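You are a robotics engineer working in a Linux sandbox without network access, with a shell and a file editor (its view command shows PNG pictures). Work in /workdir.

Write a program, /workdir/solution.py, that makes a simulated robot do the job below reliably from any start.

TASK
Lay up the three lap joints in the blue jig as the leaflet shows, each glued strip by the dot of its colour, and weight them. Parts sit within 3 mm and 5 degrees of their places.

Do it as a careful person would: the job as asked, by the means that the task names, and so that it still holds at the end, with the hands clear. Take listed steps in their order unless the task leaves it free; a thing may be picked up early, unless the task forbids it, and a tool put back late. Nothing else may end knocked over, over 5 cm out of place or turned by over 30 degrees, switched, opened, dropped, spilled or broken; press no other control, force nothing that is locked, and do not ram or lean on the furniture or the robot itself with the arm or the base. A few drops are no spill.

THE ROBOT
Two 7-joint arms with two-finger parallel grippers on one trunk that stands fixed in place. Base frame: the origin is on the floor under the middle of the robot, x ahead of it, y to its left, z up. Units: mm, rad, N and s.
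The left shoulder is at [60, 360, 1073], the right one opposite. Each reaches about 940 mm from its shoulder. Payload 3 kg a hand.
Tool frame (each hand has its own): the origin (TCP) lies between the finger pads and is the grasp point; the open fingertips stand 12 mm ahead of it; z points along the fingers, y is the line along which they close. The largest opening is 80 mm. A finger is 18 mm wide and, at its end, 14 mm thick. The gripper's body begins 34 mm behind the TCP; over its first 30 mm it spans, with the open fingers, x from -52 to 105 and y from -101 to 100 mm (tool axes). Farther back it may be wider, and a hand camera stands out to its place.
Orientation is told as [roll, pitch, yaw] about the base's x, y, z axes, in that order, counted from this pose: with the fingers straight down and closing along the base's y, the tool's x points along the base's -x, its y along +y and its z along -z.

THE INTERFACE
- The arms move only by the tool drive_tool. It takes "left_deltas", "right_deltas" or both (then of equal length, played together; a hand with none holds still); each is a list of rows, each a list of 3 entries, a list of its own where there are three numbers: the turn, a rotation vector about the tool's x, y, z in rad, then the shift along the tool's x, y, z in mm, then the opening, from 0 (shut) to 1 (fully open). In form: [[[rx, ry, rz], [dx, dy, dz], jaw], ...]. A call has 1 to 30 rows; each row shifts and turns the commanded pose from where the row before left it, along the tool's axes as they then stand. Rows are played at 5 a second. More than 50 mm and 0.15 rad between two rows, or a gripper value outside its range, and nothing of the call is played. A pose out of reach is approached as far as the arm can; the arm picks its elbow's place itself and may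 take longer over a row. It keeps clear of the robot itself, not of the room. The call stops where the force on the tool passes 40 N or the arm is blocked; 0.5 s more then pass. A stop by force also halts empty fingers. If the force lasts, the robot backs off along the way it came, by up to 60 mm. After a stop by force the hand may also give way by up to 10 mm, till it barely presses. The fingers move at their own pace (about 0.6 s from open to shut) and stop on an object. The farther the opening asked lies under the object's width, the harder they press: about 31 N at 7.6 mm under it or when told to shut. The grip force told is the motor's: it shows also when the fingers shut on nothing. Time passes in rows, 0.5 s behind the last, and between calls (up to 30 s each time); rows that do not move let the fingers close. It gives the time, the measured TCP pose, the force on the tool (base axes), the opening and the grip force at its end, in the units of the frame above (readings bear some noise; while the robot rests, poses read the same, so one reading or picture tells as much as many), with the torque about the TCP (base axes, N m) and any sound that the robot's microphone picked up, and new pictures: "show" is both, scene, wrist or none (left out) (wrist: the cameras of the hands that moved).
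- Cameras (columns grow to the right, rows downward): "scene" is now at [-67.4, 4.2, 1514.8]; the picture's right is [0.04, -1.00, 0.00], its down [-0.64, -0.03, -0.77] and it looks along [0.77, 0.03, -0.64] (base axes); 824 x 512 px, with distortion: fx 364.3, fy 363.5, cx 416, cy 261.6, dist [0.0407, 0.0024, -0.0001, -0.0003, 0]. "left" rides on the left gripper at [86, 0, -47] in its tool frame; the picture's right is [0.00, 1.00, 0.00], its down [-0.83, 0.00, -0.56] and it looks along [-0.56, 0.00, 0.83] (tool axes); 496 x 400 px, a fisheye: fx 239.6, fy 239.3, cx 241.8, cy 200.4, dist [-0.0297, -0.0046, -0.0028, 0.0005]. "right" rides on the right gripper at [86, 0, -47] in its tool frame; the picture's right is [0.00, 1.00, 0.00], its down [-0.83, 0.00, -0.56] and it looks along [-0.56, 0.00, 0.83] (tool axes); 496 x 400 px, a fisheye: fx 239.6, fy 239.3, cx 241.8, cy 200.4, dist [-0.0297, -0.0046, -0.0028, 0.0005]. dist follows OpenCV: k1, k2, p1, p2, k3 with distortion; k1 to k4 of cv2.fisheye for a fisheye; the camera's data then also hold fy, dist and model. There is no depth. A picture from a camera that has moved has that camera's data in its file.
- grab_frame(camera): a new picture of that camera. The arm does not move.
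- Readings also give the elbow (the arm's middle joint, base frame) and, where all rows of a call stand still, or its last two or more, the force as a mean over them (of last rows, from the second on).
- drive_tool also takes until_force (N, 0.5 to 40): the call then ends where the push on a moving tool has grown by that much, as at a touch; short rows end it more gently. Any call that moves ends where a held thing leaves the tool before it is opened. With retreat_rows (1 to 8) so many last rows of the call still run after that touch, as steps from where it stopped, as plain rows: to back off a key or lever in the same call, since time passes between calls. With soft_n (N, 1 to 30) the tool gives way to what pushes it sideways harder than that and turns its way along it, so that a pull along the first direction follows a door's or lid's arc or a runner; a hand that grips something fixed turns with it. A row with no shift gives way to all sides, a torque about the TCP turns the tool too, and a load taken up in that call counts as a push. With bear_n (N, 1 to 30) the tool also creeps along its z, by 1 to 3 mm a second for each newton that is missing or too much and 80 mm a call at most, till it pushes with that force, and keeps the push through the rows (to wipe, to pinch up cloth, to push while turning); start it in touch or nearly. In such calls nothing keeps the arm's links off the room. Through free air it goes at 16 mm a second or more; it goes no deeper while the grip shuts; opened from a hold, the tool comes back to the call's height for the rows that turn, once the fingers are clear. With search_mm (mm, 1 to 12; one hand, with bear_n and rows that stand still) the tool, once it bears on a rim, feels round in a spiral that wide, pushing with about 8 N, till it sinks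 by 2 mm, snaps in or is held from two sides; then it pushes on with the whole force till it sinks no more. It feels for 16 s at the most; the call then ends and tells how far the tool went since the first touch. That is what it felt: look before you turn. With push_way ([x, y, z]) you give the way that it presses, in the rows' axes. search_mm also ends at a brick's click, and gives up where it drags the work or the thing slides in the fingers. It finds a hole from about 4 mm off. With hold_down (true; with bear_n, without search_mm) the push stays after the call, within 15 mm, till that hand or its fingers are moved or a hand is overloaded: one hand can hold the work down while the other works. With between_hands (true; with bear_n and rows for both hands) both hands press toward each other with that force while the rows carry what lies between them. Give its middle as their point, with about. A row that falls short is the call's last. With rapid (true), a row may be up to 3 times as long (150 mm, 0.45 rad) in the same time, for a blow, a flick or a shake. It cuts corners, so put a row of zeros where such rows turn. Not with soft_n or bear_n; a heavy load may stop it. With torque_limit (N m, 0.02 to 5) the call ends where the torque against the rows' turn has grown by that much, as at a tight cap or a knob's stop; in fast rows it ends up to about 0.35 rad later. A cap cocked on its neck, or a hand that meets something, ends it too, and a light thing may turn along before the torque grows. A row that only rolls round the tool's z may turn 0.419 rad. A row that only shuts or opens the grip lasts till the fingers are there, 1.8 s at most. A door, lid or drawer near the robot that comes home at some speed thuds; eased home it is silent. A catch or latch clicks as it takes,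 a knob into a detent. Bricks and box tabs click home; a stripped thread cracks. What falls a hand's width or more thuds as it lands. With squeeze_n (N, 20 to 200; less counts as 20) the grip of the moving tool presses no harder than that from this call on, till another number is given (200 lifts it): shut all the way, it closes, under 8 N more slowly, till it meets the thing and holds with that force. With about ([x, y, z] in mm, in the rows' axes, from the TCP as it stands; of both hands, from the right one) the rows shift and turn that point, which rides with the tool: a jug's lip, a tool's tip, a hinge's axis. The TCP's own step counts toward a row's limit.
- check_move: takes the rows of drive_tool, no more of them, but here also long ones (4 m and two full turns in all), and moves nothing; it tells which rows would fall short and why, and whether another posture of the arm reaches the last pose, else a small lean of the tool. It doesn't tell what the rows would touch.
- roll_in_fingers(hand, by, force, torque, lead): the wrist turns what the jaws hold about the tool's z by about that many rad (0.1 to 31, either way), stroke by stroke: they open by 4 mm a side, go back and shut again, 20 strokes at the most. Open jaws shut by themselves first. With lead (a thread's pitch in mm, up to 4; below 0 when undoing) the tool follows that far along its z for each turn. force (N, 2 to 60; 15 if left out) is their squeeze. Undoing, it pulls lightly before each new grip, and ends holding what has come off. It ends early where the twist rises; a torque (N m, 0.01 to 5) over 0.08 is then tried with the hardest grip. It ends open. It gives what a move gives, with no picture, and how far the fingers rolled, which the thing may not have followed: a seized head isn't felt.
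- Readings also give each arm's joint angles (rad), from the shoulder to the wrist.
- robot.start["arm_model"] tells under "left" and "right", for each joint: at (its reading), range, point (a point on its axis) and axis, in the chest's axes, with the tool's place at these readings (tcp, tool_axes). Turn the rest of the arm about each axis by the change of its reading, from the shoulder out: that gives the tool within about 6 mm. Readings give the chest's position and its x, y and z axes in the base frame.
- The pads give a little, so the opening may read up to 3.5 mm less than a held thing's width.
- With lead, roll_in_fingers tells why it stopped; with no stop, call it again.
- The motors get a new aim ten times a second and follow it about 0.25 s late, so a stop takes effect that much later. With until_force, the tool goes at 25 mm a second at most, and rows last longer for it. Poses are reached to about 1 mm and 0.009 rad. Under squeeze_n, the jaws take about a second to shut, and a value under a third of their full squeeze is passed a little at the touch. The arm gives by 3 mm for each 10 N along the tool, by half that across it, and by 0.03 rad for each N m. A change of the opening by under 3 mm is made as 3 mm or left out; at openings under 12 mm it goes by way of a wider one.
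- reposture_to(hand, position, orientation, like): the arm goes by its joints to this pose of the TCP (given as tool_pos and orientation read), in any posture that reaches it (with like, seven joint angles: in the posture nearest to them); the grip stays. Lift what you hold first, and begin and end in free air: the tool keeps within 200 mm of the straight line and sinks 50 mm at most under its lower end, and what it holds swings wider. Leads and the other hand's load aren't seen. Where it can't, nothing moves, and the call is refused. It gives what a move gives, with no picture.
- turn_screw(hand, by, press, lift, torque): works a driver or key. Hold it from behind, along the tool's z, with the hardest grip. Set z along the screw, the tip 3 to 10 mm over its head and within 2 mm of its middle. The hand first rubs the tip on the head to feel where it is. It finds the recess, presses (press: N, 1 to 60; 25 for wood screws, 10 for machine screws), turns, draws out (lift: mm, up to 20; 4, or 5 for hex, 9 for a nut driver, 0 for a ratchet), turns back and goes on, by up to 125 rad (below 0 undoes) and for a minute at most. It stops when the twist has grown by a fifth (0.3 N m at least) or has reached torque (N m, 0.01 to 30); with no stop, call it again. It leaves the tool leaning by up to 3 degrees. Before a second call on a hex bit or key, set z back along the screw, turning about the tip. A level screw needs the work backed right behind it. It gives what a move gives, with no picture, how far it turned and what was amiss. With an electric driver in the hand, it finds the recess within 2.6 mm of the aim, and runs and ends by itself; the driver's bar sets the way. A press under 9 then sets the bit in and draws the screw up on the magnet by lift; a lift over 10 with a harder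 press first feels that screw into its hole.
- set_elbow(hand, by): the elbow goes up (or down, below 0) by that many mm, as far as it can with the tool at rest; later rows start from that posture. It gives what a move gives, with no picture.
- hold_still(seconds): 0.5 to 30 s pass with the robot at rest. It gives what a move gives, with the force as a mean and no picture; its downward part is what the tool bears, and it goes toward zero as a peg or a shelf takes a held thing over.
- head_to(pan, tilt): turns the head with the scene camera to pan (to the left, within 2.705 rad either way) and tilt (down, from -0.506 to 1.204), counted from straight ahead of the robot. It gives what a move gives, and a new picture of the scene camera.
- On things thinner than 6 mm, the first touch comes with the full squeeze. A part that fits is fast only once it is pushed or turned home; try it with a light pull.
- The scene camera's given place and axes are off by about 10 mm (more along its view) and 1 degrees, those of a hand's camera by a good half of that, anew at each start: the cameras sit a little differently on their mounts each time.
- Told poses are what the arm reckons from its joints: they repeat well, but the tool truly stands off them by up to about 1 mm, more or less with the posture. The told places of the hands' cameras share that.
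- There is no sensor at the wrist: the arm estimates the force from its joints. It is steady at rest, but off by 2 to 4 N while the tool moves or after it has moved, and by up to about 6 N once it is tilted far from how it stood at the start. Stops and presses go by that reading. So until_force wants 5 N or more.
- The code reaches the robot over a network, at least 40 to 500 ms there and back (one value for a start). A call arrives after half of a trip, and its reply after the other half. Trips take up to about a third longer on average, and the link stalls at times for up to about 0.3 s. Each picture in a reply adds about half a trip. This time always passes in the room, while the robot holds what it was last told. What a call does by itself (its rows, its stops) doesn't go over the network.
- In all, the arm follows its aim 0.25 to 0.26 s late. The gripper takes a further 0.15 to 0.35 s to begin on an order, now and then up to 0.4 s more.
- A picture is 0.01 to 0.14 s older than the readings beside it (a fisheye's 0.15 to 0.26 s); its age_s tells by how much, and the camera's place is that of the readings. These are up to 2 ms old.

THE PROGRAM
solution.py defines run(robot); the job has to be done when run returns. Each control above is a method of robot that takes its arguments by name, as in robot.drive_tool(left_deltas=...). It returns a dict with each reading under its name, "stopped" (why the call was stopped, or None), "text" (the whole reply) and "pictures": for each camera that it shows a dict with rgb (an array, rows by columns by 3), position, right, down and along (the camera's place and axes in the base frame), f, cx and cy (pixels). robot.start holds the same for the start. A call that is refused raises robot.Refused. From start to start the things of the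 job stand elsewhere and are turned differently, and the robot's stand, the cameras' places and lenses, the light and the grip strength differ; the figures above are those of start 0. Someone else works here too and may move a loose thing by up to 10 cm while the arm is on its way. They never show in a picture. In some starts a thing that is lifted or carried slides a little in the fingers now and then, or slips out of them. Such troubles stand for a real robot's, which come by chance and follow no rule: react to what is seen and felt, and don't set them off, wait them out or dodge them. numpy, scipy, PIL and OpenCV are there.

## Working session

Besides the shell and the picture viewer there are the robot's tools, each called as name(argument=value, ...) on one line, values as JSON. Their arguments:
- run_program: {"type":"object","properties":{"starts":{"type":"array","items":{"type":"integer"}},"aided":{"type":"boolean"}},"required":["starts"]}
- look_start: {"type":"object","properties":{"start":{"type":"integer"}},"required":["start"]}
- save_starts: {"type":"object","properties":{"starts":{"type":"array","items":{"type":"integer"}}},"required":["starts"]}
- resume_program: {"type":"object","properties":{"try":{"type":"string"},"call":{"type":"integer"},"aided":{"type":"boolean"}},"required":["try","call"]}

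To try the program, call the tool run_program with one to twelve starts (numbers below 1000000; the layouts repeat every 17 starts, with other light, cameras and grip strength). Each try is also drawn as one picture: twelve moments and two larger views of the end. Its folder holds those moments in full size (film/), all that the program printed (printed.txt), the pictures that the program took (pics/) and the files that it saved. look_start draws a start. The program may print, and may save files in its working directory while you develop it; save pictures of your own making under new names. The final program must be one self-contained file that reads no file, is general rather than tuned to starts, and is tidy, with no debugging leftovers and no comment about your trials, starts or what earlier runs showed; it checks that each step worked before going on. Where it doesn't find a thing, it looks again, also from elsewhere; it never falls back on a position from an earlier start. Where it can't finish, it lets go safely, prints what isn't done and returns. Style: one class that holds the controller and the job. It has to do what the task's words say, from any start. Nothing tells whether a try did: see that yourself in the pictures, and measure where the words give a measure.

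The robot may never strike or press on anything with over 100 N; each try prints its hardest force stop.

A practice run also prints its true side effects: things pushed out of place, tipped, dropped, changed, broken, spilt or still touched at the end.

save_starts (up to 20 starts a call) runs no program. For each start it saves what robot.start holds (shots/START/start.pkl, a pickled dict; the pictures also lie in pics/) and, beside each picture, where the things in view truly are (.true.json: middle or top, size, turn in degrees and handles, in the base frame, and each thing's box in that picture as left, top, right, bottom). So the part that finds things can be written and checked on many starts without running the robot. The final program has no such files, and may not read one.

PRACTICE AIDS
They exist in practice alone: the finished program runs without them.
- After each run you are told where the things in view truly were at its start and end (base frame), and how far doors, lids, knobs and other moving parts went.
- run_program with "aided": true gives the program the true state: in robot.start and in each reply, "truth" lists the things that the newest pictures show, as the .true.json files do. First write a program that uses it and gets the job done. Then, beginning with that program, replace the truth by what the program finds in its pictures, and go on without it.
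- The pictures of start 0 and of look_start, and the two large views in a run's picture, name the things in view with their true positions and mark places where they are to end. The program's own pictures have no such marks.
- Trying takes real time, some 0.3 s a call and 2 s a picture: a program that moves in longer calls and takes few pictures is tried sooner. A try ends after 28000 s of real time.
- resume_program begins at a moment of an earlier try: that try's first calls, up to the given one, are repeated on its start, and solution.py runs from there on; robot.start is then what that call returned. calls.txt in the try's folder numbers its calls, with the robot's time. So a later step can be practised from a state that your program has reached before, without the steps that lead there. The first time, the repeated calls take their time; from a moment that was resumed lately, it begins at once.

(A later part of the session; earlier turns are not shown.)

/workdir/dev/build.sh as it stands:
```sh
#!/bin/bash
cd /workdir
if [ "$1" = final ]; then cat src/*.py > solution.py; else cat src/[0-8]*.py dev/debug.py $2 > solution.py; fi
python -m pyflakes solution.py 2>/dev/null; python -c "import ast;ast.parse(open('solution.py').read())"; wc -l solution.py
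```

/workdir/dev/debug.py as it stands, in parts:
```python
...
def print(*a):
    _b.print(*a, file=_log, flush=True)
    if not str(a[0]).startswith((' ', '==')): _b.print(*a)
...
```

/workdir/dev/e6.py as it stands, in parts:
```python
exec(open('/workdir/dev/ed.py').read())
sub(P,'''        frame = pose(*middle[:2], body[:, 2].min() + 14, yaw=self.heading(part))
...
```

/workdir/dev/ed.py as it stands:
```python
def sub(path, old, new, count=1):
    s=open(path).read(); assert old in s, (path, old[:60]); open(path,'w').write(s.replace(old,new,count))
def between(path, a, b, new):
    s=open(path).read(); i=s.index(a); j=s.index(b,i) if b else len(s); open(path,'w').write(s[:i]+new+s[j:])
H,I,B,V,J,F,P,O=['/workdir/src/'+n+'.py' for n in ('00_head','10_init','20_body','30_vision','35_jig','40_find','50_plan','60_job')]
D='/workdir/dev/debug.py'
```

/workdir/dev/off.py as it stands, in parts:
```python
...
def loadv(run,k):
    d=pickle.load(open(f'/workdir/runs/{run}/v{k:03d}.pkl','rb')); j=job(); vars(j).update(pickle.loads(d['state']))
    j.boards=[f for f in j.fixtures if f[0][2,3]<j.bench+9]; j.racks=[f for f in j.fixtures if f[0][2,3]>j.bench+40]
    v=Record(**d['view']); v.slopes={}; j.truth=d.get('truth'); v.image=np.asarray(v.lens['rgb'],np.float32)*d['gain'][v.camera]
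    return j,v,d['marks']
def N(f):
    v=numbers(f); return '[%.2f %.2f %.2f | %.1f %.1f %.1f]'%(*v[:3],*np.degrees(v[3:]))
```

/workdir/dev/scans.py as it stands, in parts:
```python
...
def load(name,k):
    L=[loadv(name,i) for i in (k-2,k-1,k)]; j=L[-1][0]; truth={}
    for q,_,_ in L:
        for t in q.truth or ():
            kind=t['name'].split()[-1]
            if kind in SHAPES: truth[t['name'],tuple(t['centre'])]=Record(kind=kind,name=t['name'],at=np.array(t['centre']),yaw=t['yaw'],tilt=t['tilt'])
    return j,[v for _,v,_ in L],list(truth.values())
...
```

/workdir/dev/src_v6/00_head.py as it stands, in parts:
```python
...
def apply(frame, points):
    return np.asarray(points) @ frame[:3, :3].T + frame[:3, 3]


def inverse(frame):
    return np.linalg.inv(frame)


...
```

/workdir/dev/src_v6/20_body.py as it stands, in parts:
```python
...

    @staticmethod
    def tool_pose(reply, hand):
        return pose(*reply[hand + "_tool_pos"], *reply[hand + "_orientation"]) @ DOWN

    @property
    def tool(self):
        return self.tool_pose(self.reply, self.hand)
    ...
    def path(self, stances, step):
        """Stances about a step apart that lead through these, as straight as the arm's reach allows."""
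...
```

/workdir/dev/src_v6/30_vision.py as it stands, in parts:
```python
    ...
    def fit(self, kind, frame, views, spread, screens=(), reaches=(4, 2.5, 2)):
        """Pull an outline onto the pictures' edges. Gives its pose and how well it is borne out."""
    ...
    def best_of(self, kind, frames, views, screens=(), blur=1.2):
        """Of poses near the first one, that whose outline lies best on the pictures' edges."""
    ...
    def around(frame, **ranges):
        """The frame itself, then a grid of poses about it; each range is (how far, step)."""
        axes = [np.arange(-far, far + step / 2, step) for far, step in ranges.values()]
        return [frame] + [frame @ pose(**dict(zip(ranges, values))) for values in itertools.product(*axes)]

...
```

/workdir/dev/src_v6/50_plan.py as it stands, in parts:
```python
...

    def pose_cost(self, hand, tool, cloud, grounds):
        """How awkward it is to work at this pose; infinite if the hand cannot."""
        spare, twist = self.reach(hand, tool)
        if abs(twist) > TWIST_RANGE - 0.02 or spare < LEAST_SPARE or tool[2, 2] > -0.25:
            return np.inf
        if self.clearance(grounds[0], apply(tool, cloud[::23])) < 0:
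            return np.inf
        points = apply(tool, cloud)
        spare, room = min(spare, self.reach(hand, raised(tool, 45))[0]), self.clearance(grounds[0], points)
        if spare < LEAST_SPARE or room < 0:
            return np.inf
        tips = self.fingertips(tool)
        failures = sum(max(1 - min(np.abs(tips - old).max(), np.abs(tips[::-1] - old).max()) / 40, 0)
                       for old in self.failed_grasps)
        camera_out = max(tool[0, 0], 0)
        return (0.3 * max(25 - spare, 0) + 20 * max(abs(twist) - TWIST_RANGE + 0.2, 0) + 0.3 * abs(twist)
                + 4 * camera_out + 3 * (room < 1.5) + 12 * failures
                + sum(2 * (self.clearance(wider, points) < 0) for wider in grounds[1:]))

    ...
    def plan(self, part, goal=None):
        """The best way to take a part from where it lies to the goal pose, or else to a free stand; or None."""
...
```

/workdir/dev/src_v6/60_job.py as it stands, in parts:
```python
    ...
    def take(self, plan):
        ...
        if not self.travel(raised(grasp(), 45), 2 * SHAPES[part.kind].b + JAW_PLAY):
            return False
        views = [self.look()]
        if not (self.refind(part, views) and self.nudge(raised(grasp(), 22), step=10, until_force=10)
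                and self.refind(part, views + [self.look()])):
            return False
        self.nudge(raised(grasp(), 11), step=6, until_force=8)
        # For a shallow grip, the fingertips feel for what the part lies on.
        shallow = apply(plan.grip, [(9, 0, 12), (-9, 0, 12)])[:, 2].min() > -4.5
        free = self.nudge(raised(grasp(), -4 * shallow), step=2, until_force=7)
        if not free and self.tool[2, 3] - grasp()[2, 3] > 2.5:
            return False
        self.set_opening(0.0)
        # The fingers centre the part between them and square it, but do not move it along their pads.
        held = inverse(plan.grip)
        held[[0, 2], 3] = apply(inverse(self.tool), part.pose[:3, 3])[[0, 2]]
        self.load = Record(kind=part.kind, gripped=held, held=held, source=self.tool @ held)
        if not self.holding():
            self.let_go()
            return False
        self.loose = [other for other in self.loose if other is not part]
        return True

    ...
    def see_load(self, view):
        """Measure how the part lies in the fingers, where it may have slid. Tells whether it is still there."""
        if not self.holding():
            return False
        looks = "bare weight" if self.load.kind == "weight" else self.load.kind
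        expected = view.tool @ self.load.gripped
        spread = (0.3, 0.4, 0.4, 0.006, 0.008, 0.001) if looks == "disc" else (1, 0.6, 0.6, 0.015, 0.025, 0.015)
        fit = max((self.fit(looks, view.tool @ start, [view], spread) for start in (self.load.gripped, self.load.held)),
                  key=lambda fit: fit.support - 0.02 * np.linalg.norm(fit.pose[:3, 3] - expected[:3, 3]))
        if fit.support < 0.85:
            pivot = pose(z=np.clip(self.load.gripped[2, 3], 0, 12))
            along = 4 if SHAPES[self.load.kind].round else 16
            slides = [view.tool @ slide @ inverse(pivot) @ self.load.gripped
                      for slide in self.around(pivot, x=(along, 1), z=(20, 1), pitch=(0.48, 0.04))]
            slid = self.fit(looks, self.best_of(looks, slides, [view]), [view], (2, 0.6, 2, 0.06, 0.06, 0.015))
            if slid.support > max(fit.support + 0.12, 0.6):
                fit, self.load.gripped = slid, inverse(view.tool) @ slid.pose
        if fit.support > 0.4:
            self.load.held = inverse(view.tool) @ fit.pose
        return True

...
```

```bash
cd /workdir; python - <<'E'
exec(open('/workdir/dev/ed.py').read())
sub(P,'''    def pose_cost(self, hand''','''    @staticmethod
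    def depth(grip):
        """How far below a part's top the fingertips reach, at one or many poses of the tool in the part's frame."""
        return 9 * np.abs(grip[..., 2, 0]) - 12 * grip[..., 2, 2] - grip[..., 2, 3]

    def pose_cost(self, hand''')
sub(O,"shallow = apply(plan.grip, [(9, 0, 12), (-9, 0, 12)])[:, 2].min() > -4.5","shallow = self.depth(plan.grip) < 4.5")
sub(O,"self.load = Record(kind=part.kind, gripped=held, held=held, source=self.tool @ held)",
 "self.load = Record(kind=part.kind, gripped=held, held=held, source=self.tool @ held,\n                           depth=self.depth(inverse(held)))")
sub(O,'''            slides = [view.tool @ slide @ inverse(pivot) @ self.load.gripped
                      for slide in self.around(pivot, x=(along, 1), z=(20, 1), pitch=(0.48, 0.04))]
            slid = self.fit(looks, self.best_of(looks, slides, [view]), [view], (2, 0.6, 2, 0.06, 0.06, 0.015))
''','''            slides = self.around(pivot, x=(along, 1), z=(20, 1), pitch=(0.48, 0.04)) @ inverse(pivot) @ self.load.gripped
            # It is still between the fingertips, and cannot have slid much toward the palm.
            depths = self.depth(inverse(slides))
            slides = view.tool @ slides[(depths > -1) & (depths < self.load.depth + 7)]
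            slid = self.fit(looks, self.best_of(looks, slides, [view]), [view], (2, 0.6, 2, 0.06, 0.06, 0.015))
''')
E
awk 'length>120' src/*.py
```

```text
            slides = self.around(pivot, x=(along, 1), z=(20, 1), pitch=(0.48, 0.04)) @ inverse(pivot) @ self.load.gripped
```

```bash
cd /workdir; python - <<'E'
exec(open('/workdir/dev/ed.py').read())
sub(O,'''            slides = self.around(pivot, x=(along, 1), z=(20, 1), pitch=(0.48, 0.04)) @ inverse(pivot) @ self.load.gripped
''','''            slides = np.array(self.around(pivot, x=(along, 1), z=(20, 1), pitch=(0.48, 0.04)))
            slides = slides @ inverse(pivot) @ self.load.gripped
''')
E
cat > dev/t40.py <<'E'
from off import *
import re,os
for f in sorted(glob.glob('/workdir/runs/0[12]*/log.txt')):
    run=f.split('/')[-2]
    if run<'017': continue
    for m in re.finditer(r'!!slid v(\d+) (.*)',open(f).read()):
        k=int(m.group(1))
        if not os.path.exists(f'/workdir/runs/{run}/v{k:03d}.pkl'): print(run,k,'no pkl'); continue
        try:
            j,v,marks=loadv(run,k)
        except Exception as e:
            print(run,k,'ERR',e); continue
        j.holding=lambda: True
        j.load.depth=j.depth(inverse(j.load.gripped)); g=j.load.gripped
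        t=time.time(); j.see_load(v); t=time.time()-t
        print(run,k,j.load.kind,'d0 %.1f d1 %.1f'%(j.load.depth,j.depth(inverse(j.load.held))),'old',m.group(2),'new',N(inverse(g)@j.load.gripped) if g is not j.load.gripped else '-','%.1fs'%t)
E
cd dev; python t40.py
```

```text
017_start55 29 strip d0 8.7 d1 7.6 old [0.37 -0.05 -3.91 | -0.2 -7.2 0.1] new [0.37 -0.05 -3.91 | -0.2 -7.2 0.1] 0.4s
018_start3 148 weight d0 20.3 d1 20.2 old [2.36 0.32 0.04 | 0.3 5.7 -0.0] new [2.36 0.32 0.04 | 0.3 5.7 -0.0] 0.1s
018_start3 167 weight d0 26.1 d1 26.3 old [-1.25 -0.21 -0.49 | -0.3 -4.1 0.0] new [-1.25 -0.21 -0.49 | -0.3 -4.1 0.0] 0.1s
018_start8 172 bar d0 13.7 d1 13.6 old [1.83 0.47 -0.11 | 0.6 -0.1 -0.1] new [1.83 0.47 -0.11 | 0.6 -0.1 -0.1] 0.4s
018_start9 21 strip d0 9.2 d1 8.2 old [2.22 -0.65 -2.27 | 0.4 -3.7 -0.6] new [2.22 -0.65 -2.27 | 0.4 -3.7 -0.6] 0.3s
018_start9 98 strip d0 6.3 d1 4.2 old [0.98 -0.29 -1.02 | 0.3 -4.2 0.3] new [0.98 -0.29 -1.02 | 0.3 -4.2 0.3] 0.3s
018_start9 125 weight d0 25.8 d1 24.7 old [1.59 0.35 -1.12 | 0.6 -0.3 -0.0] new [1.59 0.35 -1.12 | 0.6 -0.3 -0.0] 0.1s
018_start9 151 weight d0 25.3 d1 6.8 old [-0.39 0.97 -18.75 | -0.4 1.8 0.0] new [-0.39 0.97 -18.75 | -0.4 1.8 0.0] 0.1s
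019_start101 55 strip d0 6.7 d1 6.6 old [0.44 -0.11 -1.65 | 1.7 -4.1 0.1] new [0.44 -0.11 -1.65 | 1.7 -4.1 0.1] 0.3s
019_start103 74 bar d0 14.6 d1 13.1 old [2.20 0.46 -1.54 | -0.4 -0.2 -0.0] new [2.20 0.46 -1.54 | -0.4 -0.2 -0.0] 0.4s
019_start107 27 strip d0 7.1 d1 10.0 old [-10.93 -0.70 -4.19 | -3.0 -12.8 -0.1] new [-10.93 -0.70 -4.19 | -3.0 -12.8 -0.1] 0.3s
019_start108 47 disc d0 8.6 d1 7.8 old [4.05 0.64 -0.37 | 2.5 -1.9 -0.0] new [4.05 0.64 -0.37 | 2.5 -1.9 -0.0] 0.1s
019_start109 15 strip d0 7.1 d1 7.1 old [-0.24 0.39 -1.87 | -0.8 -4.6 -0.2] new [-0.24 0.39 -1.87 | -0.8 -4.6 -0.2] 0.3s
019_start109 72 bar d0 13.4 d1 10.3 old [0.36 -0.10 -3.10 | 0.9 0.0 -0.1] new [0.36 -0.10 -3.10 | 0.9 0.0 -0.1] 0.4s
020_start2 20 strip d0 4.8 d1 5.3 old [-0.62 -0.09 0.45 | 0.6 -0.1 -0.1] new [-0.62 -0.09 0.45 | 0.6 -0.1 -0.1] 0.3s
020_start3 34 strip d0 7.2 d1 7.5 old [0.06 0.15 -0.41 | 0.6 -1.9 0.2] new [0.06 0.15 -0.41 | 0.6 -1.9 0.2] 0.4s
020_start4 51 strip d0 4.2 d1 3.5 old [-1.61 -0.66 4.99 | -0.6 -6.5 -0.3] new [-1.61 -0.66 4.99 | -0.6 -6.5 -0.3] 0.4s
020_start4 98 strip d0 5.5 d1 4.0 old [0.51 0.29 -2.26 | 1.8 -2.6 0.1] new [0.51 0.29 -2.26 | 1.8 -2.6 0.1] 0.3s
020_start4 112 strip d0 7.1 d1 5.4 old [-0.12 0.56 -1.53 | 0.5 0.3 0.4] new [-0.12 0.56 -1.53 | 0.5 0.3 0.4] 0.3s
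022_start111 33 strip d0 8.0 d1 8.1 old [7.24 -0.22 -4.18 | 3.4 -15.8 -0.5] new [7.24 -0.22 -4.18 | 3.4 -15.8 -0.5] 0.3s
022_start111 38 strip d0 8.1 d1 8.3 old [-6.09 0.16 -1.46 | -1.7 -4.6 1.0] new [-6.09 0.16 -1.46 | -1.7 -4.6 1.0] 0.3s
022_start111 90 weight d0 26.8 d1 7.6 old [-1.21 0.23 -19.37 | 0.2 1.4 -0.0] new [-1.21 0.23 -19.37 | 0.2 1.4 -0.0] 0.1s
025_start13 56 disc d0 8.4 d1 7.9 old [3.05 -0.01 -1.23 | 1.5 -8.4 -0.0] new [3.05 -0.01 -1.23 | 1.5 -8.4 -0.0] 0.1s
025_start13 58 disc d0 7.9 d1 9.2 old [-1.52 0.56 2.24 | -0.4 8.4 -0.3] new [-1.52 0.56 2.24 | -0.4 8.4 -0.3] 0.1s
025_start13 63 disc d0 8.1 d1 10.3 old [-1.17 0.15 1.26 | 0.9 -5.3 -0.0] new [-1.17 0.15 1.26 | 0.9 -5.3 -0.0] 0.1s
025_start5 55 disc d0 6.7 d1 10.2 old [-1.63 0.06 3.35 | 0.5 -1.3 -0.0] new [-1.63 0.06 3.35 | 0.5 -1.3 -0.0] 0.1s
025_start5 56 disc d0 10.2 d1 7.1 old [2.51 0.44 -3.29 | -2.1 -1.6 -0.1] new [2.51 0.44 -3.29 | -2.1 -1.6 -0.1] 0.1s
026_start15 34 strip d0 8.2 d1 8.3 old [-12.22 0.91 -3.38 | 6.7 -17.9 -5.5] new - 0.3s
026_start15 157 strip d0 8.2 d1 8.3 old [2.67 -0.27 5.07 | -0.5 8.3 0.3] new [2.67 -0.27 5.07 | -0.5 8.3 0.3] 0.3s
026_start15 158 strip d0 8.3 d1 8.6 old [0.28 0.63 0.03 | 0.7 -0.4 0.2] new [0.28 0.63 0.03 | 0.7 -0.4 0.2] 0.3s
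026_start15 163 strip d0 8.6 d1 10.8 old [12.78 -0.24 5.00 | 0.7 6.8 -0.2] new [12.78 -0.24 5.00 | 0.7 6.8 -0.2] 0.3s
026_start15 164 strip d0 10.8 d1 9.7 old [-0.44 0.23 -0.32 | -0.2 1.9 -0.1] new [-0.44 0.23 -0.32 | -0.2 1.9 -0.1] 0.3s
026_start15 166 strip d0 9.7 d1 10.8 old [11.49 0.12 3.30 | 0.1 8.9 -0.0] new [11.49 0.12 3.30 | 0.1 8.9 -0.0] 0.3s
026_start16 158 weight d0 26.5 d1 25.9 old [-0.50 -0.00 -0.40 | -0.2 -2.2 -0.0] new [-0.50 -0.00 -0.40 | -0.2 -2.2 -0.0] 0.1s
028_start115 85 weight d0 25.1 d1 25.0 old [-0.26 -0.04 0.10 | -1.0 -1.5 0.0] new [-0.26 -0.04 0.10 | -1.0 -1.5 0.0] 0.1s
028_start125 91 weight d0 25.8 d1 7.1 old [0.67 0.65 -18.94 | -0.4 1.8 0.0] new [0.67 0.65 -18.94 | -0.4 1.8 0.0] 0.1s
028_start125 97 weight d0 26.1 d1 15.4 old [0.83 0.39 -10.96 | 0.1 1.8 0.0] new [0.83 0.39 -10.96 | 0.1 1.8 0.0] 0.1s
028_start129 36 disc d0 7.0 d1 7.9 old [-4.10 0.83 19.47 | 0.5 13.5 -0.7] new - 0.1s
028_start129 83 bar d0 14.6 d1 10.7 old [-0.21 0.10 -3.84 | -2.5 -0.1 -0.4] new [-0.21 0.10 -3.84 | -2.5 -0.1 -0.4] 0.4s
028_start130 83 bar d0 13.2 d1 12.9 old [2.15 -0.30 -0.35 | 0.0 0.0 0.0] new [2.15 -0.30 -0.35 | 0.0 0.0 0.0] 0.4s
028_start132 54 strip d0 6.7 d1 2.1 old [0.57 1.02 -10.08 | 2.2 -15.7 -0.9] new [0.57 1.02 -10.08 | 2.2 -15.7 -0.9] 0.3s
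```

```bash
cd /workdir; grep -B8 -A12 '!!slid v34' runs/026_start15/log.txt | cut -c1-190
```

```text
  taken
   !!set aside
   t217.9 r [755.50 -173.80 895.50 | -3.6 -9.9 90.3] miss [-0.5  0.8 -1.   3.8 -0.5 -0.8] F [-2.8, 0.3, -13.1] w 16.0 sp 108 q [ 0.07  0.68  0.19  1.58  0.04  0.79 -1.38]  
   t218.8 r [756.70 -174.40 895.30 | -3.4 -10.1 90.4] miss [-0.8  0.6 -1.2  5.  -1.   4. ] F [-3.2, 1.1, -12.0] w 16.0 sp 106 q [ 0.07  0.68  0.2   1.57  0.05  0.8  -1.39]  
      truth glued laminate strip [758.0, -57.0, 873.0] -91.0 9 [864.0, 882.0]
    v34 fit strip [756.71 -146.85 890.97 | -14.6 0.1 -90.4] d [-0.19 -0.33 0.19 | -0.1 0.1 -0.1] sup 0.46 [0.1 0.8 0.4 0.6]
    v34 fit strip [756.71 -146.85 890.97 | -14.6 0.1 -90.4] d [-0.19 -0.33 0.19 | -0.1 0.1 -0.1] sup 0.46 [0.1 0.8 0.4 0.6]
    v34 fit strip [757.05 -134.83 887.20 | -8.6 -18.7 -90.9] d [0.05 -0.04 -0.46 | 5.9 -0.5 0.3] sup 0.88 [0.9 0.8 1.  0.9]
   !!slid v34 [-12.22 0.91 -3.38 | 6.7 -17.9 -5.5]
   t221.4 r [757.00 -174.20 912.10 | -3.5 -10.1 90.2] miss [-0.5  0.8 -0.9  3.   0.   0. ] F [-1.5, 1.1, -12.7] w 16.0 sp 105 q [ 0.07  0.66  0.2   1.57  0.05  0.82 -1.38]  
   t222.8 r [757.80 -187.40 917.00 | 2.1 -28.8 87.4] miss [ 0.4  0.4  1.  -8.2 -0.2 -8.2] F [0.1, 0.0, -10.8] w 16.0 sp 102 q [-0.15  0.71  0.37  1.54  0.34  0.9  -1.61]  
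   t224.5 r [757.60 -188.90 901.20 | 2.2 -28.5 87.7] miss [0. 0. 0. 0. 0. 0.] F [0.9, -1.6, -10.1] w 16.0 sp 102 q [-0.15  0.73  0.37  1.54  0.33  0.88 -1.62] NOT THERE stopped in row 3 (rig
   t226.0 r [757.20 -187.90 899.60 | 2.3 -28.2 87.8] miss [0. 0. 0. 0. 0. 0.] F [-0.3, -0.7, -9.0] w 16.0 sp 102 q [-0.14  0.73  0.37  1.54  0.33  0.88 -1.62] NOT THERE stopped in row 5 (rig
   t227.1 r [756.90 -186.70 899.70 | 2.8 -28.5 88.0] miss [-0.3  1.2  0.1  9.  -5.   3. ] F [-0.8, 0.1, 2.6] w 34.0 sp 100 q [-0.14  0.74  0.37  1.53  0.33  0.9  -1.62]  
   t228.9 r [757.00 -188.20 938.90 | 2.9 -28.6 88.0] miss [-0.2 -0.3 -0.7 11.  -7.   3. ] F [-0.7, -0.7, 0.9] w 34.0 sp 98 q [-0.16  0.68  0.38  1.52  0.33  0.96 -1.6 ]  
   t229.8 r [756.90 -188.10 938.70 | 2.9 -28.7 88.0] miss [-0.3 -0.2 -0.9 11.  -9.   3. ] F [-1.0, -0.9, 1.1] w 34.0 sp 98 q [-0.16  0.68  0.38  1.52  0.33  0.96 -1.6 ]  
   t234.7 r [738.50 -188.50 999.50 | 0.5 6.2 0.4] miss [ 1.1 -0.7 -0.3  9.   8.   7. ] F [0.7, -1.2, 0.4] w 80.0 sp 70 q [ 0.3   0.61 -0.08  1.36  0.08  1.28  0.2 ]  
   t237.5 r [671.30 -215.80 979.40 | 0.9 -16.9 17.5] miss [-0.1 -1.4 -0.4 15.   5.   5. ] F [-1.5, 0.7, -0.1] w 80.0 sp 229 q [ 0.26  0.23 -0.03  2.12  0.09  0.5  -0.15]  
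   t240.8 r [752.30 -197.40 959.30 | 0.9 -0.4 57.8] miss [ 0.3 -1.2 -0.5 15.  -7.   9. ] F [-2.3, 0.8, -0.6] w 80.0 sp 88 q [ 0.18  0.62  0.06  1.47 -0.02  1.06 -0.77]  
  detect [ 757.37 -187.77] v37 28.5s lacking []
      strip silver True [679.73 -29.00 844.35 | 0.0 0.0 89.3] sup 0.89 True
```

```bash
cd /workdir; awk 'length>120' src/*.py; dev/build.sh final; cp solution.py dev/final_v2.py; grep -n "truth\|open(\|pickle\|print(" solution.py
```

```text
1513 solution.py
1503:            print("The three lap joints are laid up and weighted.")
1505:            print(f"Stopped: {trouble}.")
1506:            print("Not done:", ", ".join(seat.name for seat in self.seats if not seat.filled) or "everything")
```

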